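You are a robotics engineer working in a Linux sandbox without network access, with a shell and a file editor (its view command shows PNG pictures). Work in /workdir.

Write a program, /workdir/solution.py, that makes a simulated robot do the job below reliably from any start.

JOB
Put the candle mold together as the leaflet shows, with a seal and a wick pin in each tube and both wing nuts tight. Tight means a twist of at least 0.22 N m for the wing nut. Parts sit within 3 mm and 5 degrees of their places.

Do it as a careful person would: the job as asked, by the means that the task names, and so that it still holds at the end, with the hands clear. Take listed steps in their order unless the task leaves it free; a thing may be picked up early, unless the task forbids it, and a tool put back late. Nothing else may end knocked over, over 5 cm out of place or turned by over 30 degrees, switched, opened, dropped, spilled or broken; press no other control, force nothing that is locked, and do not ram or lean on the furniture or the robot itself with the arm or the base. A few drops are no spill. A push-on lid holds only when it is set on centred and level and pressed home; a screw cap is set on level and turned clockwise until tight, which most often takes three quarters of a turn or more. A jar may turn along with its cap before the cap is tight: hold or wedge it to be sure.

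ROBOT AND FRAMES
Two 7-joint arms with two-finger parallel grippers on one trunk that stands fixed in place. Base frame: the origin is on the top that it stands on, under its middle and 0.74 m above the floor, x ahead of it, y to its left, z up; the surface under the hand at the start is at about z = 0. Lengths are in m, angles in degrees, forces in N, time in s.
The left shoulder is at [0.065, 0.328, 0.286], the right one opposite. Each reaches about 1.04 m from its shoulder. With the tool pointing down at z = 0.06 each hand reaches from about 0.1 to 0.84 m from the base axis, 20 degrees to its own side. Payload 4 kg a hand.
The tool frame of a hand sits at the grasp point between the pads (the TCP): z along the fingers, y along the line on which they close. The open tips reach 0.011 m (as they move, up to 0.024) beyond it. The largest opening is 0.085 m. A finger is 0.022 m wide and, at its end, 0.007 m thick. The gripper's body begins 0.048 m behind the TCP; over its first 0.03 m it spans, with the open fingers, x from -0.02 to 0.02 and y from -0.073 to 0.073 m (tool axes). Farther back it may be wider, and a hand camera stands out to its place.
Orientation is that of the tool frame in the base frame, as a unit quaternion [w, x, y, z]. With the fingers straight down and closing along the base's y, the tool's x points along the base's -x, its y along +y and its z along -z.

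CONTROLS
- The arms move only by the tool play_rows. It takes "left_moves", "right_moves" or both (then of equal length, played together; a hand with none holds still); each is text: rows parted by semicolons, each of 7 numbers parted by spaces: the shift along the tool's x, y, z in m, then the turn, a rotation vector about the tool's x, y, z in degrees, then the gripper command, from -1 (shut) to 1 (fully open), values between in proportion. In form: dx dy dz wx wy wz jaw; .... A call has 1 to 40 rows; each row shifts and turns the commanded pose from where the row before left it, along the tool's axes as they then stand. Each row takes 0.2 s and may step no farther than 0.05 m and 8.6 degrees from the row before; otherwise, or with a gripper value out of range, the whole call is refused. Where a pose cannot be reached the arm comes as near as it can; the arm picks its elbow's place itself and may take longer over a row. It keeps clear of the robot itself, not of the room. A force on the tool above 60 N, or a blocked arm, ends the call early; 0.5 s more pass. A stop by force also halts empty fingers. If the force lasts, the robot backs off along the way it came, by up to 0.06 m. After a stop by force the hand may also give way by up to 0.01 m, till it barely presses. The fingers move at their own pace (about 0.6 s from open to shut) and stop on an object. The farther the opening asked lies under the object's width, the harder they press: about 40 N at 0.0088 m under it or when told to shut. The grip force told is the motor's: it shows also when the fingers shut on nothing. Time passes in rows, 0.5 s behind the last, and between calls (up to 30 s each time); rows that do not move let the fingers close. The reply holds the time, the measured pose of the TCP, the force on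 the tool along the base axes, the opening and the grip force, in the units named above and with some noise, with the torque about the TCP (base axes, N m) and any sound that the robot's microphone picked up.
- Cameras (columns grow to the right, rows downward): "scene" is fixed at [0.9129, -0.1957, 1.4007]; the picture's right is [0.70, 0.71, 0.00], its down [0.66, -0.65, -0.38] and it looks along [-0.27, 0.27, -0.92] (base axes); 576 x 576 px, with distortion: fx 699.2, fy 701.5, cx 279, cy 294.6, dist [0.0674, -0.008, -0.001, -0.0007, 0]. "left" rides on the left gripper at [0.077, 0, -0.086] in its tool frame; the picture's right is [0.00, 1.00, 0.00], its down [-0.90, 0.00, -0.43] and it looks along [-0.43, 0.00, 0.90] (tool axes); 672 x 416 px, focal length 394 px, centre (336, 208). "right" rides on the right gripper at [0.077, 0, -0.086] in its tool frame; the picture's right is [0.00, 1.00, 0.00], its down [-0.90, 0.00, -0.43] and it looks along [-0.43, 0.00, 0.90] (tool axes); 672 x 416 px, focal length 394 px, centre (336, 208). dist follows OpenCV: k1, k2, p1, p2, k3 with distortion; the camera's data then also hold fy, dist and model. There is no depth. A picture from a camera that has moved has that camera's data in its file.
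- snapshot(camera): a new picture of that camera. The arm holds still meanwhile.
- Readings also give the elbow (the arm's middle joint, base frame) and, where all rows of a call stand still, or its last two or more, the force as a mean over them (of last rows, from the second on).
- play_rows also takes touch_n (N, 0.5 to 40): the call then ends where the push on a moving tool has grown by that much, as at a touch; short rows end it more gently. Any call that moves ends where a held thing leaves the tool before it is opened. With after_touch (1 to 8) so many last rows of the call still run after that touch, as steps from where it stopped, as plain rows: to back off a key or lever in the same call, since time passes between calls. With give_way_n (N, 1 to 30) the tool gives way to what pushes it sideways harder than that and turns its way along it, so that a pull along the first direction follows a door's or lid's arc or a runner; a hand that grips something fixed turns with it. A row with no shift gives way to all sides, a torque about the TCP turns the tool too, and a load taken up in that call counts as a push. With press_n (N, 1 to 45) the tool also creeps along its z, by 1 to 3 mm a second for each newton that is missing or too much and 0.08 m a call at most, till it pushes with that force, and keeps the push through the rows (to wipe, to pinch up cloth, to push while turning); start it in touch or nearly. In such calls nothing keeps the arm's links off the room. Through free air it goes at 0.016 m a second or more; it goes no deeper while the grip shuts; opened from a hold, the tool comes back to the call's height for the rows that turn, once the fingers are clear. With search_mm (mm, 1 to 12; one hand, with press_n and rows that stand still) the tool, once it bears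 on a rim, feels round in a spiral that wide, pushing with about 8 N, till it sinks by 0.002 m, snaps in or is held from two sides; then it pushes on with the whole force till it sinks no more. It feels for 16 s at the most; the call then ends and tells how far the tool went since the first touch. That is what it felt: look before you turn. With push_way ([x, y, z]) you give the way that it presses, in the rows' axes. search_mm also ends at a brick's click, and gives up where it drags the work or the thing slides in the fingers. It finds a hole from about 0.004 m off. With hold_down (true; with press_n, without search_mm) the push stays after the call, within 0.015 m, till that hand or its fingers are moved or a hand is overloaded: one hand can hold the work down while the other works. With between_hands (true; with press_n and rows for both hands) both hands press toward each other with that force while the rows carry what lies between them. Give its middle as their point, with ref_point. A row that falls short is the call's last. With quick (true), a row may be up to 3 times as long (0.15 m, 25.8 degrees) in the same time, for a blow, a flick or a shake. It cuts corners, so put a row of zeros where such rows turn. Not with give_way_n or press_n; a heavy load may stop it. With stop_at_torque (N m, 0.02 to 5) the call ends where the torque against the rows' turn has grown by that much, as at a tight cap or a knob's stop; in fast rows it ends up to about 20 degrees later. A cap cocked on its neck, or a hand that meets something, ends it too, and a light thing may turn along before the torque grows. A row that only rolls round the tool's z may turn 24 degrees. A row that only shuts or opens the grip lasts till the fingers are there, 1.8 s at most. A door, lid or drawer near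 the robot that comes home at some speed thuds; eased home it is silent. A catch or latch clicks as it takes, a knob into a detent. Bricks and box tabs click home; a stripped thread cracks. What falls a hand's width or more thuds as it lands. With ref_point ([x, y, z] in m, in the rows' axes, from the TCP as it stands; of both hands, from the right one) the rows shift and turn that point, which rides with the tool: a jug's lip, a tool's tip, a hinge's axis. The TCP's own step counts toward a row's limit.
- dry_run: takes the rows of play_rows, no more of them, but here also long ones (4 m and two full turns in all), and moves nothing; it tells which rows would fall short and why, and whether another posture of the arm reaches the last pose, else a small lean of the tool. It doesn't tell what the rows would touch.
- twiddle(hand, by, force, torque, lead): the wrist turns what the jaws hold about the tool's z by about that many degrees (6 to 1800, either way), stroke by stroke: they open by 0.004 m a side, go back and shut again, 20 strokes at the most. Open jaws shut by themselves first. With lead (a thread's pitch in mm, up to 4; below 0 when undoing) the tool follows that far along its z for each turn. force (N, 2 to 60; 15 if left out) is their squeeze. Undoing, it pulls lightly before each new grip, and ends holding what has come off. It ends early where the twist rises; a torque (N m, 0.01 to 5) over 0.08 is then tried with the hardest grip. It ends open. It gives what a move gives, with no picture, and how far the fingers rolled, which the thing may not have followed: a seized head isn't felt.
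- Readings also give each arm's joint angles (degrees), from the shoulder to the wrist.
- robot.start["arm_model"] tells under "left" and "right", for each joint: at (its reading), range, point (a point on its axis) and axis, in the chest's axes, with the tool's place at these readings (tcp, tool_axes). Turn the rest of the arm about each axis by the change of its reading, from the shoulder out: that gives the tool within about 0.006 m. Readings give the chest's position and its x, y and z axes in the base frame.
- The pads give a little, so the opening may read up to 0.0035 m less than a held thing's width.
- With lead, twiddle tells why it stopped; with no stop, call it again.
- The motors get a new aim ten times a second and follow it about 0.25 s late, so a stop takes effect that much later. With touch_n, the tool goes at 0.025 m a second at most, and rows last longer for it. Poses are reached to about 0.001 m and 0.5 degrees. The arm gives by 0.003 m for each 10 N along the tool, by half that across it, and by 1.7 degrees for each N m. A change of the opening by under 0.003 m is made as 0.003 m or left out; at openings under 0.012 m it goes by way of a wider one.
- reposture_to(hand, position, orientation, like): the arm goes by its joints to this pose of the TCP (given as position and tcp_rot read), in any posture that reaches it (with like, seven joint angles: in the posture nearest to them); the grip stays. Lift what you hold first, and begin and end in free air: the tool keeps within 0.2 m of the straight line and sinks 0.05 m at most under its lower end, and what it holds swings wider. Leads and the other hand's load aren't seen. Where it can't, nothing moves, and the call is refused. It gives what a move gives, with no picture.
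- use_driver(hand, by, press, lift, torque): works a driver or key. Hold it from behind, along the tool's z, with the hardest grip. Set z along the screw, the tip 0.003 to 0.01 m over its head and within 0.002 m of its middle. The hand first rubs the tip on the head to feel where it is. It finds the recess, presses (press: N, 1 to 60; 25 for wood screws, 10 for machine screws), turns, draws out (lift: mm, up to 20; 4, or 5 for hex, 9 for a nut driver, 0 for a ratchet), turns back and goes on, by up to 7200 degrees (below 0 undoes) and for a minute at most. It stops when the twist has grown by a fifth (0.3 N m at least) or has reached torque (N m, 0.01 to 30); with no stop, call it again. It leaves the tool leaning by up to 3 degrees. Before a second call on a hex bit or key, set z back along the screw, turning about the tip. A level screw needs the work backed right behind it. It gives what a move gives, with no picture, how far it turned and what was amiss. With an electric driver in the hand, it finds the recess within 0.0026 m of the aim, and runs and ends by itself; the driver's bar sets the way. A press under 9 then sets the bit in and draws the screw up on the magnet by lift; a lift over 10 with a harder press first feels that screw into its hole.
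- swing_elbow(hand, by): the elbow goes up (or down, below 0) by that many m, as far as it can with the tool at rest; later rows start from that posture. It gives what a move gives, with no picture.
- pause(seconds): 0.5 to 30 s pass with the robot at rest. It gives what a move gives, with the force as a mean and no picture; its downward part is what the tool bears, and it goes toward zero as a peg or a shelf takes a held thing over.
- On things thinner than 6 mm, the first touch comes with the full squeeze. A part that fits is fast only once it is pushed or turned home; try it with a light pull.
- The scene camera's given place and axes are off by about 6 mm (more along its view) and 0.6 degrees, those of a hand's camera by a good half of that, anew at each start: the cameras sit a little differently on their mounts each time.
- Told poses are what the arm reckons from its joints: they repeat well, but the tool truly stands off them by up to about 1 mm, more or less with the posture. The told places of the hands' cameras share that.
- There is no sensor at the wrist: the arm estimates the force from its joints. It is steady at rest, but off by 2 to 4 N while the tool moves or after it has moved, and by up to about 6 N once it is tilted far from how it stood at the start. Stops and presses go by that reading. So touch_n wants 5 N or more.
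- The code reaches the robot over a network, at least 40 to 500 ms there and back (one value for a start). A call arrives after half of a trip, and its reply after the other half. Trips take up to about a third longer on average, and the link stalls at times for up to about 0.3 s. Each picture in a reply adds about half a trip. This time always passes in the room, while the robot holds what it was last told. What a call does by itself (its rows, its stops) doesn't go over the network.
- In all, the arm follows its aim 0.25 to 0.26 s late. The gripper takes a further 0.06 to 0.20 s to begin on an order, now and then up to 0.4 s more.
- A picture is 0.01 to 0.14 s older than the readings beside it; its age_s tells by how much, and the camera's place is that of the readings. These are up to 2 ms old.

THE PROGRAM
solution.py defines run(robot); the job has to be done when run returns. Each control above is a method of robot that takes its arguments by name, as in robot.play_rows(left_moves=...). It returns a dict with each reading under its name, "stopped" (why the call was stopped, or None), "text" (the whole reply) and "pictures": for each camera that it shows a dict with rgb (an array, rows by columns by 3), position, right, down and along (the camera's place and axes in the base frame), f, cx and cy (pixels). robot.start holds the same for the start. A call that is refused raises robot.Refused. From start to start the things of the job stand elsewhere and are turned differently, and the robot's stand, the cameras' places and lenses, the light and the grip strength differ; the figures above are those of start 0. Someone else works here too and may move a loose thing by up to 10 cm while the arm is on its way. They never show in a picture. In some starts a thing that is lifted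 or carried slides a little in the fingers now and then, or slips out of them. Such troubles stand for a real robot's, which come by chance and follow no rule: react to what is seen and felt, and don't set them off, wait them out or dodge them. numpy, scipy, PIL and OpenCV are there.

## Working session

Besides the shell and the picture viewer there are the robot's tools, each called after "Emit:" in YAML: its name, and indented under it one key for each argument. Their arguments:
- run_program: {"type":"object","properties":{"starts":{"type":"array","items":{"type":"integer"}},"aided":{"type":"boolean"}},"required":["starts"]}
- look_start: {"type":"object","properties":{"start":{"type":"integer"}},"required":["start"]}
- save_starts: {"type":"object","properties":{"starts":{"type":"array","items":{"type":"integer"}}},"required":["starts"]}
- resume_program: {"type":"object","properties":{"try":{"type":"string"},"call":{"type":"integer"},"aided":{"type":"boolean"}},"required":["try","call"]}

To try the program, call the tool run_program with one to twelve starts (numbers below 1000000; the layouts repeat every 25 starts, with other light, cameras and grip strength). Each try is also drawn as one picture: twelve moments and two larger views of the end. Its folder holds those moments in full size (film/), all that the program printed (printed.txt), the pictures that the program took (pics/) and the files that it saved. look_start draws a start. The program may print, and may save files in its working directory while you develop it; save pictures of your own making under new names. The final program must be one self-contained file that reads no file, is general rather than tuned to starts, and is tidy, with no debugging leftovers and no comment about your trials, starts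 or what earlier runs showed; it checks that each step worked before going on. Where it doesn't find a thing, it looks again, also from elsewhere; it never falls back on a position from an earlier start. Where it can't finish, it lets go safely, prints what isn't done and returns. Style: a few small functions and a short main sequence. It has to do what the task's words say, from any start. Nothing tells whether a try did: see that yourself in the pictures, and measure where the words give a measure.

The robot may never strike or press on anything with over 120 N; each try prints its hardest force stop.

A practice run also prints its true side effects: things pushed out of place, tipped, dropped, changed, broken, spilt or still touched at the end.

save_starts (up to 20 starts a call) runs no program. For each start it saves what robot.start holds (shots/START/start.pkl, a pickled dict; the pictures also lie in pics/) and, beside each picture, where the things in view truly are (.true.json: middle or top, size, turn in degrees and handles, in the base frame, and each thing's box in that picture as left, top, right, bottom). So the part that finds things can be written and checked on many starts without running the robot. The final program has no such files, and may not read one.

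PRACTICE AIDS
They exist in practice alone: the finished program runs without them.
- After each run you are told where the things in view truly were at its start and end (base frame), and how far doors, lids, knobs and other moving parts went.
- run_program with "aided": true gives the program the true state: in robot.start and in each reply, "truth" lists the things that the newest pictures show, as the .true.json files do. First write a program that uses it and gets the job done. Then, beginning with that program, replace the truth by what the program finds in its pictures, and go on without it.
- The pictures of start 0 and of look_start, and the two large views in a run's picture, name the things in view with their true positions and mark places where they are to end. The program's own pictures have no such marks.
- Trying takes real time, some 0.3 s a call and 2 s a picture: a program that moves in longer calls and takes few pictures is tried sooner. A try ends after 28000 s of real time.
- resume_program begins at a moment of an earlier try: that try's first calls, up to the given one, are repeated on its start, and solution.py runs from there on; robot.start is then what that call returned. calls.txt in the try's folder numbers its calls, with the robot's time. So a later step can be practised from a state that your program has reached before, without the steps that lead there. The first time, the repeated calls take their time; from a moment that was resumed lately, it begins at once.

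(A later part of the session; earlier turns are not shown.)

```bash
cd /workdir && cat src/c_vision.py
```

```text
# ---------------------------------------------------------------- pictures

def colour_masks(rgb):
    """Sorts the pixels by the ratios of their channels, which shading leaves nearly alone."""
    smooth = cv2.GaussianBlur(rgb, (0, 0), 0.7) + 4
    rg, gb = np.log(smooth[..., 0] / smooth[..., 1]), np.log(smooth[..., 1] / smooth[..., 2])
    light = smooth.mean(axis=2)
    red = (rg > 0.5) & (rg - gb > 0.28)
    brass = (gb - rg > 0.38) & (gb > 0.45) & (rg < 0.22 + 0.2 * gb)
    green = (rg < -0.07) & (gb - rg > 0.2)
    grey = ~green & (gb < 0.19) & (rg < 0.16)
    copper = ~red & ~brass & (rg > 0.34) & (gb > 0.5)
    white = grey & (light > 130)
    rough = cv2.blur(abs(rgb.mean(axis=2) - cv2.blur(light, (5, 5))), (15, 15)) > 7
    return {"red": red, "brass": brass, "green": green, "copper": copper, "grey": grey, "white": white,
            "dark": grey & (light < 100), "black": light < 55,
            "wood": ~(red | brass | green | grey | copper) & (light > 85),
            "ridge": (cv2.morphologyEx(light, cv2.MORPH_TOPHAT, np.ones((7, 7))) > 0.22 * light) & (gb < 0.3),
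            "print": rough & (cv2.blur(white.astype(np.float32), (15, 15)) > 0.35)}


def white_balance(picture):
    """Gains for the three channels that give the mat its usual green."""
    smooth = cv2.GaussianBlur(picture["rgb"].astype(np.float32), (0, 0), 1.5) + 4
    rg, gb = np.log(smooth[..., 0] / smooth[..., 1]), np.log(smooth[..., 1] / smooth[..., 2])
    mat = (gb - rg > 0.24) & (rg < -0.03)
    return np.exp([-0.19 - np.median(rg[mat]), 0, np.median(gb[mat]) - 0.165]) if mat.mean() > 0.01 else np.ones(3)


def camera_frame(picture):
    axes = np.column_stack([picture["right"], picture["down"], picture["along"]])
    return pose(picture["position"], Rotation.from_matrix(axes).as_matrix())


class View:
    """A picture with the pose of its camera and a mask of what the hand hides."""

    def __init__(self, picture, tint=1.0, correction=np.eye(4)):
        self.rgb = (picture["rgb"] * tint).astype(np.float32)
        self.masks = colour_masks(self.rgb)
        self.told = camera_frame(picture)
        self.frame = self.told @ correction
        self.focal = np.array([picture["f"], picture.get("fy", picture["f"])], float)
        self.centre = np.array([picture["cx"], picture["cy"]], float)
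        self.lens = np.append(np.asarray(picture.get("dist", ()), float), np.zeros(5))[:5]
        self.hidden = np.zeros(self.rgb.shape[:2], np.uint8)

    @property
    def eye(self):
        return self.frame[:3, 3]

    def bend(self, flat):
        if not self.lens.any():
            return flat
        k1, k2, p1, p2, k3 = self.lens
        x, y = flat[..., 0], flat[..., 1]
        r2 = np.minimum(x * x + y * y, 2.0)
        gain = 1 + r2 * (k1 + r2 * (k2 + r2 * k3))
        return np.stack([x * gain + 2 * p1 * x * y + p2 * (r2 + 2 * x * x),
                         y * gain + p1 * (r2 + 2 * y * y) + 2 * p2 * x * y], axis=-1)

    def pixels(self, points):
        local = (points - self.eye) @ self.frame[:3, :3]
        return self.centre + self.focal * self.bend(local[..., :2] / np.maximum(local[..., 2:], 0.005))

    def on_level(self, pixel, height):
        """The point at this height that the pixel shows."""
        flat = seen = (np.asarray(pixel, float) - self.centre) / self.focal
        for _ in range(5):
            flat = flat + seen - self.bend(flat)
        ray = self.frame[:3, :3] @ np.append(flat, 1)
        return self.eye + ray * (height - self.eye[2]) / min(ray[2], -1e-3)

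    def scale(self, point):
        """Pixels to the metre at this point."""
        return self.focal[0] / max((point - self.eye) @ self.frame[:3, 2], 0.02)

    def sample(self, image, pixels):
        spots = pixels.reshape(len(pixels), -1, 2).astype(np.float32)
        values = cv2.remap(image.astype(np.float32, copy=False), spots, None, cv2.INTER_LINEAR)
        return values.reshape(pixels.shape[:-1] + image.shape[2:])

    def cells(self, pixels):
        """The nearest columns and rows, and whether they show the room."""
        height, width = self.hidden.shape
        columns, rows = (np.clip(pixels[..., k] + 0.5, 0, size - 1).astype(int) for k, size in enumerate((width, height)))
        inside = (columns > 3) & (columns < width - 4) & (rows > 3) & (rows < height - 4)
        return columns, rows, inside & (self.hidden[rows, columns] == 0)

    def shows(self, pixels):
        return self.cells(pixels)[2]

    def silhouette(self, solids, frame):
        mask = np.zeros_like(self.hidden)
        for solid in solids:
            hull = cv2.convexHull(np.int32(np.clip(self.pixels(carry(frame, solid)), -4000, 4000) * 8))
            cv2.fillConvexPoly(mask, hull, 1, shift=3)
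        return mask

    def hide(self, solids, frame, margin=3):
        self.hidden |= cv2.dilate(self.silhouette(solids, frame), np.ones((2 * margin + 1,) * 2, np.uint8))


def hull_points(view, solid, frame):
    """Evenly spaced points on a solid's outline, their outward normals, and the outline in pixels."""
    pixels = view.pixels(carry(frame, solid))
    order = cv2.convexHull(pixels.astype(np.float32), returnPoints=False).ravel()
    order = np.append(order, order[0])
    sides = np.diff(pixels[order], axis=0)
    lengths = np.linalg.norm(sides, axis=1) + 1e-9
    normals = np.c_[sides[:, 1], -sides[:, 0]] / lengths[:, None]
    marks = np.append(0, np.cumsum(lengths))
    count = int(np.clip(marks[-1] / 2.5, 16, 160))
    along = (np.arange(count) + 0.5) * marks[-1] / count
    k = np.searchsorted(marks, along) - 1
    part = ((along - marks[k]) / lengths[k])[:, None]
    return solid[order[k]] * (1 - part) + solid[order[k + 1]] * part, normals[k], (pixels[order[:-1]], normals)


def contour(view, shape, frame):
    """Points of the shape that show as edges, their normals in the picture, and which lie on its outline."""
    hulls = [hull_points(view, solid, frame) for solid in shape.solids]
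    found = []
    for own, (points, normals, _) in enumerate(hulls):
        pixels, free = view.pixels(carry(frame, points)), np.ones(len(points), bool)
        for other, (_, _, (corners, outward)) in enumerate(hulls):
            if other != own:
                free &= (pixels @ outward.T - (corners * outward).sum(axis=1)).max(axis=1) > 0.3 * np.sign(own - other)
        found.append((points[free], normals[free], np.ones(free.sum(), bool)))
    eye = carry(inverse(frame), view.eye)
    for x, y, z, radius, facing, hole in shape.circles:
        centre = MM * np.array([x, y, z])
        if facing * unit(eye - centre)[2] > 0.2:
            steps = int(np.clip(2.5 * radius * MM * view.scale(carry(frame, centre)), 12, 80))
            points = lathe((radius, z), at=(x, y), steps=steps)
            pixels = view.pixels(carry(frame, points))
            tangents = np.roll(pixels, -1, axis=0) - np.roll(pixels, 1, axis=0)
            normals = hole * facing * np.c_[tangents[:, 1], -tangents[:, 0]]
            found.append((points, normals / (np.linalg.norm(normals, axis=1)[:, None] + 1e-9), np.zeros(steps, bool)))
    points, normals, outer = (np.concatenate(column) for column in zip(*found))
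    shown = view.shows(view.pixels(carry(frame, points)))
    return points[shown], normals[shown], outer[shown]


def nearest_edges(view, shape, pixels, normals, outer, reach):
    """For each point: the offset along its normal to the likeliest edge, and that edge's weight."""
    offsets = np.arange(-reach - 1.5, reach + 1.6, 0.5)
    lines = pixels[:, None] + offsets[:, None] * normals[:, None]
    aside = np.c_[-normals[:, 1], normals[:, 0]][:, None]
    profile = sum(view.sample(view.rgb, lines + k * aside) for k in (-1, 0, 1)) / 3
    step = profile[:, 3:] - profile[:, :-3]
    strength, offsets = np.linalg.norm(step, axis=2), (offsets[3:] + offsets[:-3]) / 2
    score = np.sqrt(strength) * np.exp(-0.25 * (offsets / reach) ** 2)
    gate = np.ones_like(score)
    if shape.colour in view.masks:
        spots = pixels[:, None] + offsets[:, None] * normals[:, None]
        inside, outside = (view.sample(view.masks[shape.colour], spots + k * normals[:, None]) for k in (-2, 2.5))
        gate[outer] = (0.25 + 0.75 * inside * (1 - 0.7 * outside))[outer]
    gate[~outer] = np.where(step.sum(axis=2) < 0, 1, 0.25)[~outer] if shape is not PAN else 1
    peaks = (strength[:, 1:-1] >= strength[:, 2:]) & (strength[:, 1:-1] > strength[:, :-2])
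    rows, k = np.arange(len(pixels)), ((score * gate)[:, 1:-1] * peaks).argmax(axis=1) + 1
    before, at, after = (strength[rows, k + d] for d in (-1, 0, 1))
    fine = np.clip(0.25 * (before - after) / np.minimum(before - 2 * at + after, -1e-6), -0.25, 0.25)
    return offsets[k] + fine, peaks[rows, k - 1] * gate[rows, k] * np.clip((at - 8) / 16, 0, 1)


def adjust(sights, spread, reach):
    """Finds the numbers that bring the outlines onto the pictures' edges.

    sights are (view, shape, numbers -> pose); spread says how far from zero each number is expected.
    Returns the numbers and the share of the outlines that lies on edges.
    """
    numbers, spread, share = np.zeros(len(spread)), np.maximum(spread, 1e-7), 0.0
    for width in [max(reach * 0.6 ** k, 2.0) for k in range(int(np.log(max(reach, 2) / 2) / 0.51) + 4)]:
        slopes, gaps, hits = [np.diag(1 / spread)], [-numbers / spread], []
        for view, shape, place in sights:
            points, normals, outer = contour(view, shape, place(numbers))
            if len(points) < 6:
                continue
            pixels = view.pixels(carry(place(numbers), points))
            offsets, weights = nearest_edges(view, shape, pixels, normals, outer, width)
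            hits.append(weights * (abs(offsets) < 1.2))
            weights = np.sqrt(weights) / (1 + (2 * offsets / width) ** 2) / (0.5 * width)
            moved = [view.pixels(carry(place(numbers + step), points)) - pixels for step in 1e-6 * np.eye(len(spread))]
            slopes.append(np.einsum("kij,ij,i->ik", moved, normals, weights) / 1e-6)
            gaps.append(offsets * weights)
        if not hits:
            return numbers, 0.0
        numbers = numbers + np.linalg.lstsq(np.vstack(slopes), np.concatenate(gaps), rcond=None)[0]
        share = np.concatenate(hits).mean()
    return numbers, share


def locate(views, shape, guess, shift, tilt, reach=6, axes=None):
    """Refines a pose; shift (mm) and tilt (degrees) bound it along and about the given axes (else its own)."""
    pivot = pose(carry(guess, shape.solids[0].mean(axis=0)), (guess if axes is None else axes)[:3, :3])
    rest = inverse(pivot) @ guess

    def place(numbers):
        return pivot @ nudge(numbers) @ rest

    spread = np.append(MM * np.broadcast_to(shift, 3), np.radians(np.broadcast_to(tilt, 3)))
    numbers, share = adjust([(view, shape, place) for view in views], spread, reach)
    return place(numbers), share
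```

```bash
cd /workdir && cat src/d_find.py
```

```text
# ---------------------------------------------------------------- finding things

def patch(xs, ys, z, columns, rows):
    """A level grid of points; the bounds are in mm."""
    return block(np.linspace(*xs, columns), np.linspace(*ys, rows), (z,))


def evidence(views, colour, points):
    """For each point, the share of the pictures showing it in which it has this colour."""
    votes, counts = np.zeros((2, *points.shape[:-1]), np.float32)
    for view in views:
        columns, rows, shown = view.cells(view.pixels(points))
        votes += view.masks[colour][rows, columns] & shown
        counts += shown
    return votes / (counts + 0.1 * min(len(views), 6))


def sweep(views, marks, centre, spans, cell, headings, floor=None):
    """Slides and turns a pattern of (colour, weight, points) about a centre; lists its best scores and poses."""
    pad = int(max(np.linalg.norm(points[:, :2], axis=1).max() for _, _, points in marks) / cell) + 1
    xs, ys = (cell * np.arange(-int(span / cell) - pad, int(span / cell) + pad + 1) for span in spans)
    grid = carry(centre, np.stack(np.broadcast_arrays(xs[:, None], ys, 0.0), axis=-1))
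    if floor:
        grid[..., 2] = floor(grid)
    layer = lru_cache(lambda colour, z: evidence(views, colour, grid + z * Z))
    scores = np.zeros((len(headings), len(xs) - 2 * pad, len(ys) - 2 * pad), np.float32)
    for score, degrees in zip(scores, headings):
        for colour, weight, points in marks:
            for x, y, z in carry(turn(Z, degrees), points):
                i, j = pad + round(x / cell), pad + round(y / cell)
                score += weight / len(points) * layer(colour, round(z, 3))[i:i + len(score), j:j + score.shape[1]]
    best = cv2.GaussianBlur(scores.max(axis=0), (0, 0), 0.8)
    peaks = np.argwhere((best == cv2.dilate(best, np.ones((11, 11)))) & (best > 0))
    return [(best[i, j], pose(grid[i + pad, j + pad], (centre @ turn(Z, headings[scores[:, i, j].argmax()]))[:3, :3]))
            for i, j in sorted(peaks, key=lambda peak: -best[tuple(peak)])[:12]]


def leaflet_face(xs, ups, columns, rows):
    return carry(pose([0, -0.0965, 0]) @ turn(X, 63), patch(xs, ups, 0, columns, rows))


def leaflet_rim(outside):
    xs = (-210 - outside, 210 + outside)
    return np.vstack([leaflet_face(xs, (-outside, 297 + outside), 9, 2), leaflet_face(xs, (25, 275), 2, 6)])


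BOARD_MARKS = [("wood", 1, patch((-392, 392), (-162, 102), 0, 8, 4)),
               ("green", 1, np.vstack([patch((-390, 390), (-182, 122), -9, 8, 2), patch((-412, 412), (-150, 90), -9, 2, 4)])),
               ("grey", 1, patch((-149, 149), (-37, 37), 12, 7, 2)),
               ("wood", 0.5, np.vstack([patch((-145, 145), (-52, 52), 0, 5, 2), patch((-164, 164), (-30, 30), 0, 2, 2)]))]
LEAFLET_MARKS = [("print", 2, leaflet_face((-180, 180), (25, 275), 8, 6)), ("print", -1, leaflet_rim(35)),
                 ("white", 1, leaflet_rim(-6)), ("white", -1, leaflet_rim(8))]


def resting(shape, tilt, lift=0.0):
    """The pose of a shape that rests, so tilted, with its middle over the origin."""
    frame = turn(X, tilt) @ pose(-shape.middle)
    return shifted(frame, Z * (lift * MM - carry(frame, shape.corners)[:, 2].min()))


def marks_of(shape, rest):
    """How a resting shape looks from above: its colour within its outline and not around it."""
    if shape is TUBE and rest[2, 2] > 0.9:
        return [("ridge", 1, lathe((19, 100), steps=24)), ("ridge", -0.5, lathe((13, 100), (25, 100), steps=12)),
                ("dark", 0.3, lathe((12, 100), steps=8)), ("dark", -0.3, lathe((25, 100), steps=12))]
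    corners = carry(rest, shape.corners) / MM
    hulls = [cv2.convexHull(np.float32(carry(rest, solid)[:, :2] / MM)) for solid in shape.solids + shape.trim]
    grid = block(*[np.arange(corners[:, k].min() - 7, corners[:, k].max() + 7, 2) for k in (0, 1)],
                 (carry(rest, shape.solids[0])[:, 2].mean() / MM,))
    depth = np.array([max(cv2.pointPolygonTest(hull, point[:2] / MM, True) for hull in hulls) for point in grid])
    colour = "grey" if shape is TUBE else shape.colour
    inside, around = np.random.default_rng(0).permutation(grid[depth > 1]), grid[(depth < -3) & (depth > -6.5)]
    return [(colour, 1, inside[:80]), (colour, -1, np.random.default_rng(0).permutation(around)[:80])]


RESTS = {SEAL: ((0, 0), (180, 0), (100, 0)), PIN: ((0, 0), (88, 0)), TUBE: ((0, 0), (90, 0)),
         PAN: ((0, 8.5),), WASHER: ((0, 10.5), (0, 0)), NUT: ((98, 0), (114, 0), (0, 0), (180, 0))}


def lowest(shape, frame):
    return carry(frame, shape.corners)[:, 2].min()


def is_lying(frame):
    return abs(frame[2, 2]) < 0.7


def at_rest(shape, frame, floor):
    """The nearest pose in which the shape would rest on level ground."""
    middle, axis = carry(frame, shape.middle), frame[:3, 2]
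    level = floor(middle)
    tilt, lift = min(RESTS[shape], key=lambda rest: abs(rest[0] - angle_between(axis, Z)) +
                     abs(rest[1] - (lowest(shape, frame) - level) / MM))
    upright = (turn(Z, heading(axis)) @ turn(Y, tilt))[:3, 2]
    frame = pose(middle) @ aligning(axis, upright) @ pose(-middle) @ frame
    return shifted(frame, Z * (level + lift * MM - lowest(shape, frame)))


def first_good(fits):
    """Of (pose, share) pairs the first, unless a later one fits clearly better."""
    return max(enumerate(fits), key=lambda item: item[1][1] - 0.07 * min(item[0], 1))[1]


def best_fit(fits):
    return max(fits, key=lambda fit: fit[1])


def best_views(views, point, count):
    showing = [view for view in views if view.shows(view.pixels(point))]
    return sorted(showing, key=lambda view: -view.scale(point))[:count]


def standing_pin(views, guess, sockets):
    """The pose of a pin that leans in one of the sockets, from where its head is."""
    head = carry(guess, PIN.solids[0].mean(axis=0))
    foot = min(sockets, key=lambda socket: apart(socket, head))
    starts = [[*head[:2], foot[2]], *(foot + lathe((6, 0), steps=6))]
    frame, share = best_fit(locate(views, PIN, pose(start), (4, 4, 0), 0, 12) for start in starts)
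    frame = pose(foot) @ aligning(Z, frame[:3, 3] - foot + Z * PIN.solids[0][:, 2].mean())
    spin = turn(Z, heading((inverse(frame) @ guess)[:3, 0]))
    return frame @ spin, share * (angle_between(frame[:3, 2], Z) < 8)


def refit(views, shape, guess, floor, sockets, tilt=10):
    """Refines the pose of a thing that lies about; tilt bounds how far it may be from the guess."""
    if shape is PIN and guess[2, 2] > 0.9:
        return standing_pin(views, guess, sockets)
    roll = 10 * is_lying(guess)
    fits = [locate(views, shape, at_rest(shape, guess, floor), (4, 4, 0), (roll, 0, 8), 8, turn(Z, heading(guess[:3, 2]))),
            locate(views, shape, guess, (4, 4, 0.3 * tilt), (tilt, tilt, 8), 8, np.eye(4))]
    if max(share for _, share in fits) < 0.75 and len(views) > 1:
        middle = carry(guess, shape.middle) + 4 * MM * Z
        fits += [locate(views, shape, turned(guess, axis, degrees, middle), 4, tilt, 8)
                 for axis in (guess[:3, 0], np.cross(guess[:3, 0], Z)) for degrees in (-16, 16)]
    return first_good(fits)


def fit_in_place(views, shape, goal):
    """The pose of a part that should be in this place of the mold, and how well the pictures bear that out."""
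    if shape is PIN:
        return standing_pin(views, goal, [goal[:3, 3]])
    if shape is NUT:
        return best_fit(locate(views, NUT, goal @ pose(Z * up * MM) @ turn(Z, spin), (0.7, 0.7, 3), (0, 0, 15), 8)
                        for up in (0, 6) for spin in range(0, 180, 30))
    return locate(views, shape, goal, (2, 2, 1), 0.5, 6)


def sightings(views, shape, centre, spans, floor, sockets):
    """The poses of all that looks like this shape around a centre, the likeliest first."""
    found = []
    for tilt, lift in RESTS[shape]:
        rest = resting(shape, tilt, lift)
        round_one = tilt in (0, 180) and shape not in (PAN, NUT)
        headings = [0] if round_one else np.arange(0, 360, 3 if shape is PAN else 12)
        for score, place in sweep(views, marks_of(shape, rest), centre, spans, 2.5 * MM, headings, floor):
            near = best_views(views, carry(place @ rest, shape.solids[0].mean(axis=0)), 5)
            if score > (0.12 if shape is TUBE and round_one else 0.3) and len(near) >= (1 if shape is PIN and round_one else 2):
                frame, share = refit(near, shape, place @ rest, floor, sockets)
                found.append((share + min(score, 0.5), frame))
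    return [frame for merit, frame in sorted(found, key=lambda item: -item[0]) if merit > 0.9]
```

```bash
cd /workdir && cat src/e_arm.py src/f_bench.py
```

```text
# ---------------------------------------------------------------- room to move

CELL = 2 * MM
MARGINS = (2 * MM, 4 * MM, 8 * MM, 14 * MM, 24 * MM)
CEILING = 0.16
HEADROOM = 0.02


class Ground:
    """The heights of all things as seen from above, widened by each of MARGINS."""

    def __init__(self, solids):
        heights = np.zeros((850, 1000), np.float32)
        for solid in sorted(solids, key=lambda solid: solid[:, 2].max()):
            cv2.fillConvexPoly(heights, cv2.convexHull(self.cells(solid)[:, ::-1].copy()), float(solid[:, 2].max()))
        self.maps = []
        for more in np.diff(MARGINS, prepend=0):
            heights = cv2.dilate(heights, cv2.getStructuringElement(cv2.MORPH_ELLIPSE, (2 * round(more / CELL) + 1,) * 2))
            self.maps.append(heights)

    @staticmethod
    def cells(points):
        return np.clip((points[..., :2] + (0.4, 1.0)) / CELL + 0.5, 0, (849, 999)).astype(np.int32)

    def heights(self, points, level):
        cells = self.cells(points)
        return self.maps[level][cells[..., 0], cells[..., 1]]

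    def clearance(self, points):
        """The widest margin with which the points can come straight down to where they are; else 0."""
        free = 0.0
        for level, margin in enumerate(MARGINS):
            points = points[points[:, 2] < self.heights(points, -1)]
            if np.any(points[:, 2] < self.heights(points, level)):
                break
            free = margin
        return free

    def rise(self, points):
        """How far the points have to go up to travel safely."""
        return np.max(np.maximum(self.heights(points, -1), CEILING) + HEADROOM - points[:, 2])


# ---------------------------------------------------------------- an arm

OPEN = 0.085
STILL = np.zeros(6)


class Arm:
    """One arm with its gripper and camera."""

    def __init__(self, robot, side):
        self.robot, self.side = robot, side
        model = robot.start["arm_model"][side]
        joints = np.array([*model["point"], model["tcp"]]) + robot.start["chest position"]
        self.shoulder = np.append(joints[0, :2], joints[1, 2])
        self.upper, self.fore, self.hand = np.linalg.norm(np.diff(joints[1::2], axis=0), axis=1)
        self.read(robot.start)
        picture = robot.start["pictures"][side]
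        self.mount = inverse(self.pose) @ camera_frame(picture)
        self.tint = white_balance(picture)
        self.correction = np.eye(4)
        self.gap = OPEN
        self.load = self.grip = self.plan = None

    def read(self, reply):
        axes = Rotation.from_quat(np.roll(reply[self.side + "_tcp_rot"], -1)).as_matrix()
        self.pose = pose(reply[self.side + "_position"], axes)
        self.opening = reply[self.side + "_gripper_width"]
        self.force = np.array(reply[self.side + "_wrist_force"])
        self.elbow = np.array(reply[self.side + "_elbow"])
        self.angles = reply[self.side + "_joint angles"]
        self.stopped = reply["stopped"]

    def text(self, rows):
        jaw = 2 * self.gap / OPEN - 1
        return {self.side + "_moves": ";".join(" ".join(f"{value:.6f}" for value in (*row, jaw)) for row in rows)}

    def play(self, rows, **options):
        """Plays the rows; without options, being stopped is trouble."""
        for first in range(0, len(rows), 40):
            self.read(self.robot.play_rows(**self.text(rows[first:first + 40]), **options))
            if self.stopped and not options:
                raise Trouble(f"the {self.side} arm was stopped: {self.stopped}")
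            if self.stopped:
                break

    def rows(self, goals, pace=0.045, swing=8.4):
        rows, here = [], self.pose
        for goal in goals:
            shift, roll = goal[:3, 3] - here[:3, 3], rotation_between(here, goal)
            count = int(max(np.linalg.norm(shift) / pace, np.linalg.norm(roll) / swing)) + 1
            for k in range(count):
                axes = here[:3, :3] @ Rotation.from_rotvec(roll * k / count, degrees=True).as_matrix()
                rows.append(np.append(shift @ axes, roll) / count)
            here = goal
        return rows

    def move(self, *goals, pace=0.045, **options):
        """Goes straight from pose to pose and comes to rest."""
        self.play(self.rows(goals, pace) + [STILL], **options)

    def settle(self, goal):
        """Goes to a pose in free air, as exactly as it can."""
        for _ in range(3):
            self.move(goal, pace=0.01)
            if np.linalg.norm((self.pose - goal)[:3, 3]) < 0.5 * MM and np.linalg.norm(rotation_between(self.pose, goal)) < 0.3:
                break

    def feel(self, goal, force=8, pace=0.02):
        """Goes toward a pose until something is in the way; returns how far above it the tool stays."""
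        self.move(goal, pace=pace, touch_n=force)
        return self.pose[2, 3] - goal[2, 3]

    def lower(self, goal):
        """Goes gently to a pose where nothing should be in the way."""
        for _ in range(2):
            if self.feel(goal) < 2 * MM and apart(self.pose[:3, 3], goal[:3, 3]) < 3 * MM:
                return
        raise Trouble(f"something is in the {self.side} hand's way")

    def lift(self, by):
        self.move(shifted(self.pose, Z * by), pace=0.015)

    def jaws(self, gap):
        self.gap = gap
        self.play([STILL])

    def look(self):
        picture = self.robot.snapshot(camera=self.side)["pictures"][self.side]
        view = View(picture, self.tint, self.correction)
        self.pose = view.told @ inverse(self.mount)
        view.hide(finger_solids(self.opening), self.pose)
        return view

    def polar(self, frame):
        """A pose as radius, bearing and height about the shoulder, and the tool's two leans and its roll."""
        offset = frame[:3, 3] - self.shoulder
        local = turn(Z, -heading(offset)) @ pose(axes=frame[:3, :3])
        swing = aligning(-Z, local[:3, 2])
        return np.array([np.hypot(*offset[:2]), heading(offset), frame[2, 3],
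                         *rotation_between(np.eye(4), swing)[:2], heading((inverse(swing) @ local)[:3, 0])])

    def from_polar(self, radius, bearing, height, sideways, inward, roll):
        swing = nudge([radius, 0, height, *np.radians([sideways, inward, 0])])
        return pose([*self.shoulder[:2], 0]) @ turn(Z, bearing) @ swing @ tool_pose((0, 0, 0), roll)

    def joints(self, frame):
        """The wrist, and the elbow at its highest, for this pose of the tool."""
        wrist = frame[:3, 3] - self.hand * frame[:3, 2]
        span, way = np.linalg.norm(wrist - self.shoulder), unit(wrist - self.shoulder)
        along = min((self.upper ** 2 - self.fore ** 2 + span ** 2) / (2 * span), self.upper)
        return wrist, self.shoulder + along * way + np.sqrt(self.upper ** 2 - along ** 2) * unit(Z - way * way[2])

    def reaches(self, frame):
        wrist, elbow = self.joints(frame)
        across = unit(np.cross(wrist - self.shoulder, Z))
        elbow_ahead = (elbow - self.shoulder) @ np.cross(Z, across)
        if elbow_ahead < 0.03 or not 0.27 < np.linalg.norm(wrist - self.shoulder) < self.upper + self.fore - 0.012:
            return False
        hinge = np.cross(frame[:3, 2], unit(wrist - elbow))
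        return (hinge @ across > 0.25 and angle_between(wrist - elbow, frame[:3, 2]) < 108
                and angle_between(hinge, frame[:3, 1]) < 155 and abs(self.polar(frame)[5]) < 150)

    def links(self, frame):
        """Points along the underside of the upper arm and the forearm."""
        wrist, elbow = self.joints(frame)
        spine = np.vstack([np.linspace(self.shoulder, elbow, 15)[5:], np.linspace(elbow, wrist, 12)])
        across = 0.04 * unit(np.cross(wrist - self.shoulder, Z))
        return np.vstack([spine - 0.06 * Z, spine - 0.05 * Z + across, spine - 0.05 * Z - across])

    def cloud(self):
        """Points all over the hand and what it holds, in the tool frame."""
        if self.load is None:
            return hand_cloud(0.0, OPEN)
        return np.vstack([hand_cloud(0.0, OPEN), carry(self.grip, part_cloud(self.load.shape))])

    def route(self, start, goal, ground, cloud):
        """Poses that lead up from the start, round the shoulder above all things, and to the goal or above it."""
        a, b = (self.polar(shifted(end, Z * max(ground.rise(carry(end, cloud)), 0))) for end in (start, goal))
        sweep_length = np.linalg.norm([a[0] - b[0], np.radians(a[1] - b[1]) * max(a[0], b[0]), a[2] - b[2]])
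        turning = np.linalg.norm([*(a - b)[3:5], a[1] + a[5] - b[1] - b[5]])
        poses = [self.from_polar(*c) for c in np.linspace(a, b, int(max(sweep_length / 0.042, turning / 7.8)) + 2)]
        rises = np.pad([ground.rise(carry(frame, cloud)) for frame in poses], 1)
        return [shifted(frame, Z * max(*rises[k:k + 3], 0)) for k, frame in enumerate(poses)]

    def travel(self, goal, ground):
        """Goes to the goal or, where that lies low, to a safe height above it."""
        if abs(self.angles[2]) > 75 and self.load is None:
            self.unwind()
        poses = self.route(self.pose, goal, ground, self.cloud())
        climb = [poses[0]] * 2 if poses[0][2, 3] > self.pose[2, 3] + 0.02 else []
        self.move(*climb, *poses[1:])
        if self.joints(self.pose)[1][2] - self.elbow[2] > 0.025:
            self.read(self.robot.swing_elbow(hand=self.side, by=0.3))

    def home(self):
        return self.from_polar(0.45, np.copysign(40, self.shoulder[1]), 0.42, 0, 0, 0)

    def unwind(self):
        """Goes up and home in the plain posture, with the elbow high."""
        self.move(shifted(self.pose, Z * max(0.4 - self.pose[2, 3], 0)))
        bearing = -abs(self.polar(self.home())[1])
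        self.read(self.robot.reposture_to(hand=self.side, position=self.home()[:3, 3].tolist(),
                                          orientation=quaternion(self.home()), like=[bearing, 20, 0, 80, 0, 80, 0]))

    def viewpoints(self, target, distance, ground):
        """The safe poses from which the camera sees the target from this far, or a little farther."""
        for inward, roll in product((20, 0, -20, -40), range(-120, 121, 30)):
            axes = self.from_polar(0, heading(target - self.shoulder), 0, 0, inward, roll)
            camera = axes @ self.mount
            frame = shifted(axes, target - carry(camera, distance * Z))
            more = max(ground.rise(carry(frame, self.cloud())), 0) / max(-camera[2, 2], 0.1)
            frame = shifted(frame, -more * camera[:3, 2])
            sight = np.linspace(target, carry(frame, self.mount[:3, 3]), 12)[7:]
            if (camera[2, 2] < -0.72 and more < 0.13 and self.reaches(frame)
                    and ground.rise(carry(frame, self.cloud())) < MM
                    and ground.clearance(np.vstack([self.links(frame), sight])) == MARGINS[-1]):
                yield frame

    def tour(self, targets, count, distance, ground):
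        """Takes pictures that show the targets, and the room just above them, from as many sides as can be."""
        aims = 0.8 * targets + 0.2 * targets.mean(axis=0)
        stops = [frame for aim in aims for frame in self.viewpoints(aim, distance, ground)]
        if not stops:
            return []
        cameras = np.array(stops) @ self.mount
        rays = np.vstack([targets, targets + 0.1 * Z]) - cameras[:, None, :3, 3]
        right, down, depth = np.moveaxis(rays @ cameras[:, :3, :3], -1, 0)
        rays /= np.linalg.norm(rays, axis=2, keepdims=True)
        worth = (abs(right) < 0.72 * depth) & (abs(down + 0.1 * depth) < 0.34 * depth)
        worth = worth * distance / np.maximum(depth, distance) * np.clip(-rays[..., 2] - 0.5, 0, 0.35)
        rolls, roll = np.array([self.polar(frame)[5] for frame in stops]), self.polar(self.pose)[5]
        chosen = []
        for _ in range(count):
            best = np.argmax(worth.sum(axis=1) / (1 + abs(rolls - roll) / 1000))
            chosen.append(best)
            novelty = 0.6 * np.minimum(np.linalg.norm(rays - rays[best], axis=2) / 0.7, 1) + 0.01
            worth = worth * np.where(worth[best] > 0, novelty, 1)
        views = []
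        while chosen:
            here = self.polar(self.pose)
            nearest = min(chosen, key=lambda k: np.linalg.norm((self.polar(stops[k]) - here) * (200, 2, 0, 1, 1, 1)))
            chosen.remove(nearest)
            self.travel(stops[nearest], ground)
            views.append(self.look())
        return views


# ---------------------------------------------------------------- what is where

@dataclass(eq=False)
class Part:
    shape: Shape
    frame: np.ndarray
    placed: bool = False

    @property
    def middle(self):
        return carry(self.frame, self.shape.middle)

    @property
    def solids(self):
        return [carry(self.frame, solid) for solid in self.shape.solids + self.shape.trim]


class Bench:
    """The two arms, the mold's base, the leaflet and the parts."""

    def __init__(self, robot):
        self.robot = robot
        self.arms = [Arm(robot, "left"), Arm(robot, "right")]
        self.base = self.leaflet = None
        self.parts = []
        self.in_doubt = False

    def ground(self, without=None):
        solids = [MAST] + [lathe((55, 0), (55, 350), at=arm.shoulder[:2] / MM) for arm in self.arms]
        solids += [carry(self.base, solid) for solid in (BOARD, STOOLS, *BASE.solids, *FITTINGS)]
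        solids += [carry(self.leaflet, solid) for solid in LEAFLET]
        carried = [without] + [arm.load for arm in self.arms]
        return Ground(solids + [solid for part in self.parts if part not in carried for solid in part.solids])

    def floor(self, shape):
        """The height of what a thing of this shape may lie on, as a function of the place."""
        pans = [part.solids[0] for part in self.parts if part.shape is PAN and part.placed and shape is not PAN]
        return partial(Ground([carry(self.base, solid) for solid in (BOARD, *BASE.solids)] + pans).heights, level=0)

    def sockets(self):
        """Where the foot of a standing pin can be."""
        return [*carry(self.base, HOLDERS), *(part.frame[:3, 3] for part in self.having(SEAL, placed=True))]

    def having(self, shape, placed):
        return [part for part in self.parts if part.shape is shape and part.placed == placed]

    def place_of(self, part):
        """The place in the mold that the part is nearest to."""
        goals = [self.base @ pose(place) for place in PLACES[part.shape]]
        return min(goals, key=lambda goal: apart(goal[:3, 3], part.middle))

    def use(self, arm):
        """Takes the other arm out of this one's way."""
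        for other in self.arms:
            if other is not arm and np.linalg.norm((other.pose - other.home())[:3, 3]) > 0.02:
                other.travel(other.home(), self.ground())

    def tour(self, arm, targets, count, distance):
        self.use(arm)
        views = arm.tour(np.reshape(targets, (-1, 3)), count, distance, self.ground())
        for view in views:
            view.hide(LEAFLET, self.leaflet)
        return views

    def close_views(self, target, first=None):
        """Two pictures of a place from near by, taken by this arm if it can."""
        for arm, distance in product(sorted(self.arms, key=lambda arm: arm is not first), (0.24, 0.32)):
            if any(True for _ in arm.viewpoints(target, distance, self.ground())):
                return self.tour(arm, target, 2, distance)
        raise Trouble("no camera gets near enough")

    def find_board(self):
        """Finds the board and the leaflet roughly, with the scene camera."""
        for _ in range(3):
            picture = self.robot.snapshot(camera="scene")["pictures"]["scene"]
            view = View(picture, white_balance(picture))
            boards = sweep([view], BOARD_MARKS, pose([0.5, 0, 0.009]), (0.4, 0.5), 0.008, np.arange(0, 360, 3))
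            if boards and boards[0][0] > 1.5:
                self.base = boards[0][1]
                facing = pose([*self.base[:2, 3], 0]) @ turn(Z, heading(view.eye - self.base[:3, 3]) + 90)
                self.leaflet = sweep([view], LEAFLET_MARKS, facing, (0.45, 0.45), 0.007, np.arange(-110, 111, 3))[0][1]
                self.arms.sort(key=lambda arm: apart(arm.shoulder, self.base[:3, 3]))
                return
        raise Trouble("the board with the mold's base is not to be seen")

    def calibrate(self, arm, views, doubt):
        """Finds how the arm's camera truly sits, and with that the base, whose place is in doubt by so much."""
        def seen_in(view):
            return lambda n: view.frame @ inverse(view.frame @ nudge(n[:6])) @ self.base @ nudge([*n[6:9], 0, 0, n[9]])

        spread = [0.004] * 3 + [0.006] * 3 + [doubt, doubt, 0.05 * doubt, 2 * doubt]
        numbers, share = adjust([(view, BASE, seen_in(view)) for view in views], spread, 12)
        if share < 0.5:
            raise Trouble(f"the {arm.side} camera does not show the mold's base")
        self.move_base(self.base @ nudge([*numbers[6:9], 0, 0, numbers[9]]))
        arm.correction = arm.correction @ nudge(numbers[:6])
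        for view in views:
            view.frame = view.told @ arm.correction

    def move_base(self, base):
        self.base, self.leaflet = base, base @ inverse(self.base) @ self.leaflet

    def get_bearings(self):
        """Finds the base exactly, calibrates both hand cameras on it and finds the parts."""
        self.find_board()
        near, far = self.arms
        far_views, views = (self.tour(arm, carry(self.base, 0.012 * Z), 5, 0.32) for arm in (far, near))
        for _, base in sweep(views, BOARD_MARKS, self.base, (0.05, 0.05), 0.004, np.arange(-6, 7))[:1]:
            self.move_base(base)
        self.calibrate(near, views, 0.01)
        views += self.overview(near, 1.0)
        self.calibrate(near, views, 0.01)
        self.calibrate(far, far_views, 0.0005)
        self.survey(views)

    def overview(self, arm, size):
        return self.tour(arm, carry(self.base, patch((-470, 470), (-250, 160), 10, 9, 4) * size), 14, 0.41 * size)

    def survey(self, views=()):
        """Finds all loose parts anew; while any is missing, it looks from more sides and farther out."""
        views, self.in_doubt = list(views) or self.overview(self.arms[0], 1.0), False
        for arm, size in ((self.arms[1], 1.0), (self.arms[0], 1.3), (self.arms[1], 1.3), (None, 0)):
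            self.recognise(views)
            if len(self.parts) == sum(KIT.values()) or arm is None:
                return
            views += self.overview(arm, size)

    def recognise(self, views):
        self.parts = [part for part in self.parts if part.placed]
        centre = self.base @ pose([0, -0.04, 0])
        for shape, count in KIT.items():
            known = self.having(shape, placed=True)
            if len(known) < count:
                for frame in sightings(views, shape, centre, (0.64, 0.38), self.floor(shape), self.sockets()):
                    part = Part(shape, frame)
                    if len(known) < count and all(np.linalg.norm(part.middle - other.middle) > 0.022 for other in known):
                        known.append(part)
                        self.parts.append(part)

    def inspect(self, part, views, tilt=10):
        """Brings a part's pose up to date."""
        frame, share = refit(views, part.shape, part.frame, self.floor(part.shape), self.sockets(), tilt)
        if share < 0.35:
            raise Trouble(f"the {part.shape.name} is not where it was")
        part.frame = frame
```

```bash
cd /workdir && cat src/g_plan.py
```

```text
# ---------------------------------------------------------------- choosing how to take a part

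@dataclass(eq=False)
class Hold:
    """The pads close on a width at a height on an axis, that spot lying at one of depths behind their tips (mm)."""
    height: float
    depths: tuple
    width: float
    squeeze: float = 0.0
    spins: tuple = (90,)
    lean: float = 165
    plain: float = 0
    axis: np.ndarray = field(default_factory=pose)
    low: bool = False
    rough: bool = False

    def grip(self, spin, lean, slide, depth):
        """A pose of the tool in the part's frame; slide is how far off the pads' middle the spot lies."""
        tool = self.axis @ tool_pose(Z * self.height * MM, spin, lean)
        return tool @ pose([slide * MM, 0, depth * MM - tip_reach(self.width * MM)])

    def grips(self):
        """Lists (cost, grip), the plainest first."""
        choices = product(self.spins, np.arange(-self.lean, self.lean + 1, 7.5), (0, 4, -4, 7, -7), self.depths)
        return sorted(((abs(abs(lean) - self.plain) / 15 + abs(slide) / 7 + 1.5 * self.depths.index(depth),
                        self.grip(spin, lean, slide, depth)) for spin, lean, slide, depth in choices), key=lambda item: item[0])

    def has(self, opening):
        """Whether this opening of the shut fingers tells that they hold the part."""
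        return max(self.width - (13 if self.rough else 4.5), 2) < opening / MM < self.width + (16 if self.rough else 3)


HOLDS = {SEAL: Hold(10.8, (3.8, 2), 34.6, 31), PIN: Hold(127.8, (7.3, 5, 3), 12.8), TUBE: Hold(87.5, (12.5, 7), 40),
         PAN: Hold(8.5, (6.5, 4.3), 54, spins=(0,), lean=30), WASHER: Hold(1.75, (3.25, 1.05), 24, lean=45),
         NUT: Hold(17, (4.8, 2.6), 2.8, spins=(0,), lean=0)}
FINGER_TIPS = Hold(17.5, (0,), 0, lean=30)
LYING = {SEAL: 100, PIN: 88, TUBE: 90, NUT: 98}


def across_wings(frame):
    """The hold on a nut's wing tips, with the fingers closing level where it lies rolled over."""
    level = heading(frame[2, :3]) % 180 if is_lying(frame) else 90
    return Hold(16.5, (5.5, 4.3, 3, 1.7), 36, spins=(float(np.clip(level, 70, 110)),),
                plain=angle_between(frame[:3, 2], Z), low=True)


def end_to_end(frame):
    """A rough hold along a lying nut's axis, good enough to shift it."""
    level = pose([*carry(frame, NUT.middle)[:2], lowest(NUT, frame)]) @ turn(Z, heading(frame[:3, 2]))
    return Hold(7, (6.2, 3.7, 1.2, -1.8, -3.8), 22, spins=(75, 90, 105, 255, 270, 285), lean=45,
                axis=inverse(frame) @ level, rough=True)


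@dataclass
class Stance:
    """A part's pose, the opening with which the fingers come or go there, and how easy that is."""
    ease: float
    frame: np.ndarray
    gap: float


@dataclass
class Plan:
    ease: float
    arm: Arm
    part: Part
    hold: Hold
    grip: np.ndarray
    start: Stance
    end: Stance


def alike(shape, frame):
    """The poses in which the shape looks just as it does in this one."""
    frames = [frame @ turn(Z, spin) for spin in range(0, 360, 180 if shape in (PAN, NUT) else 15)]
    return frames + [frame @ pose(2 * shape.middle) @ turn(X, 180) for frame in frames if shape in (TUBE, WASHER)]


def stances(arm, frames, hold, grip, ground, play=-0.4 * MM):
    """Yields a stance for each of the frames at which the hand has room, when raised by play."""
    for frame in frames:
        tool = shifted(frame @ grip, Z * play)
        if tool[2, 2] > -0.48 or not arm.reaches(tool):
            continue
        for extra, cost in ((16, 0), (8, 1.5)):
            gap = (hold.width + extra) * MM
            room = ground.clearance(np.vstack([carry(tool, hand_cloud(hold.width * MM, gap)), arm.links(tool)]))
            if room and arm.reaches(shifted(tool, Z * max(CEILING + HEADROOM - frame[2, 3], 0.03))):
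                awkward = angle_between(tool[:3, 2], -Z) / 60 + abs(arm.polar(tool)[5]) / 200
                yield Stance(np.log2(min(room / MM, 14)) - cost - awkward, frame, gap)
                break


def easiest(options):
    return max(filter(None, options), key=lambda option: option.ease, default=None)


def best_plan(bench, part, hold, ends=None):
    """The easiest way to take a part and to let it go at one of ends(arm, grip, start); None if there is none."""
    ground, best = bench.ground(without=part), None
    for (cost, grip), (rank, arm) in product(hold.grips(), enumerate(bench.arms)):
        cost, bar = cost + 2 * rank, best.ease if best else -np.inf
        start = 7 - cost > bar and easiest(stances(arm, alike(part.shape, part.frame), hold, grip, ground))
        if start and start.ease + 3.5 - cost > bar:
            end = easiest(ends(arm, grip, ground, start.frame)) if ends else start
            if end and start.ease + end.ease - cost > bar:
                best = Plan(start.ease + end.ease - cost, arm, part, hold, grip, start, end)
    return best


def plan_seating(bench, part, goal):
    """A plan that takes the part straight to its place."""
    hold = HOLDS[part.shape]
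    frames = [frame for frame in alike(part.shape, goal) if frame[2, 2] > 0]
    return best_plan(bench, part, hold, lambda arm, grip, ground, _: stances(arm, frames, hold, grip, ground, 2.5 * MM))


def free_spots(bench, part):
    """Roomy spots on the board, the nearest to the mold first."""
    ground, spots = bench.ground(without=part), carry(bench.base, patch((-350, 350), (-135, 75), 0, 29, 8))
    around = np.vstack([lathe((r, z), steps=16) for r, z in ((0, 1), (13, 1), (26, 1), (40, 35), (50, 35))])
    rooms = [ground.clearance(spot + around) for spot in spots]
    order = sorted(range(len(spots)), key=lambda k: apart(spots[k], bench.base[:3, 3]) - 10 * rooms[k])
    return [spots[k] for k in order if rooms[k] and apart(spots[k], part.middle) > 0.03][:40]


def raised(shape, frame, tilt):
    """The pose of a lying part that has been tipped up to this tilt on the same spot."""
    up = turned(frame, np.cross(frame[:3, 2], Z), angle_between(frame[:3, 2], Z) - tilt, carry(frame, shape.middle))
    return shifted(up, Z * (lowest(shape, frame) - lowest(shape, up)))


def plan_raising(bench, nut):
    """A plan that tips a nut up, where it lies on level ground, so far that it settles on its foot."""
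    hold, below = across_wings(nut.frame), bench.floor(NUT)(nut.middle + lathe((16, 0), steps=8))
    if not is_lying(nut.frame) or abs(below - lowest(NUT, nut.frame)).max() > 2.5 * MM:
        return None
    return best_plan(bench, nut, hold, lambda arm, grip, ground, start: stances(
        arm, [raised(NUT, start, tilt) for tilt in (15, 30)], hold, grip, ground, 2.5 * MM))


def handy_poses(bench, part, hold, tilt):
    """Poses with this tilt on free spots; lying ones leave room to take the part aslant and raise it."""
    shape, ground, poses = part.shape, bench.ground(without=part), []
    grips = [hold.grip(90, 67.5 * side, -7 * side, 3) for side in (-1, 1)]
    for spot, degrees in product(free_spots(bench, part), range(0, 360, 30 if tilt else 360)):
        frame = pose(spot) @ turn(Z, degrees) @ resting(shape, tilt)
        if ground.clearance(carry(frame, part_cloud(shape)) + MM * Z) > 0.01:
            eases = [sum(stance.ease for stance in stances(arm, [twin, raised(shape, twin, 30)], hold, grip, ground))
                     for arm, grip, twin in product(bench.arms, grips, (frame, frame @ turn(Z, 180))) if tilt]
            poses.append((max(eases, default=0) - 3 * apart(spot, bench.base[:3, 3]), frame))
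    return [frame for _, frame in sorted(poses, key=lambda item: -item[0])[:24]]


def plan_shifting(bench, part, hold, poses):
    """A plan that sets the part down in one of these poses."""
    def ends(arm, grip, ground, _):
        for rank, frame in enumerate(poses):
            for stance in stances(arm, alike(part.shape, frame), hold, grip, ground, 1.5 * MM):
                yield Stance(stance.ease - rank / 12, stance.frame, stance.gap)
                if stance.ease > 3:
                    return

    return best_plan(bench, part, hold, ends)


def plan_preparing(bench, part):
    """A plan that stands the part up or, failing that, lays it where it is easier to take."""
    shape = part.shape
    hold = across_wings(part.frame) if shape is NUT else HOLDS[shape]
    if shape is NUT and part.frame[2, 2] < 0.9:
        plan = plan_raising(bench, part)
    else:
        plan = shape is not PIN and plan_shifting(bench, part, hold, handy_poses(bench, part, hold, 0))
    if plan or shape not in LYING:
        return plan
    poses = handy_poses(bench, part, hold, LYING[shape])
    plan = plan_shifting(bench, part, hold, poses)
    return plan or shape is NUT and plan_shifting(bench, part, end_to_end(part.frame), poses)
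```

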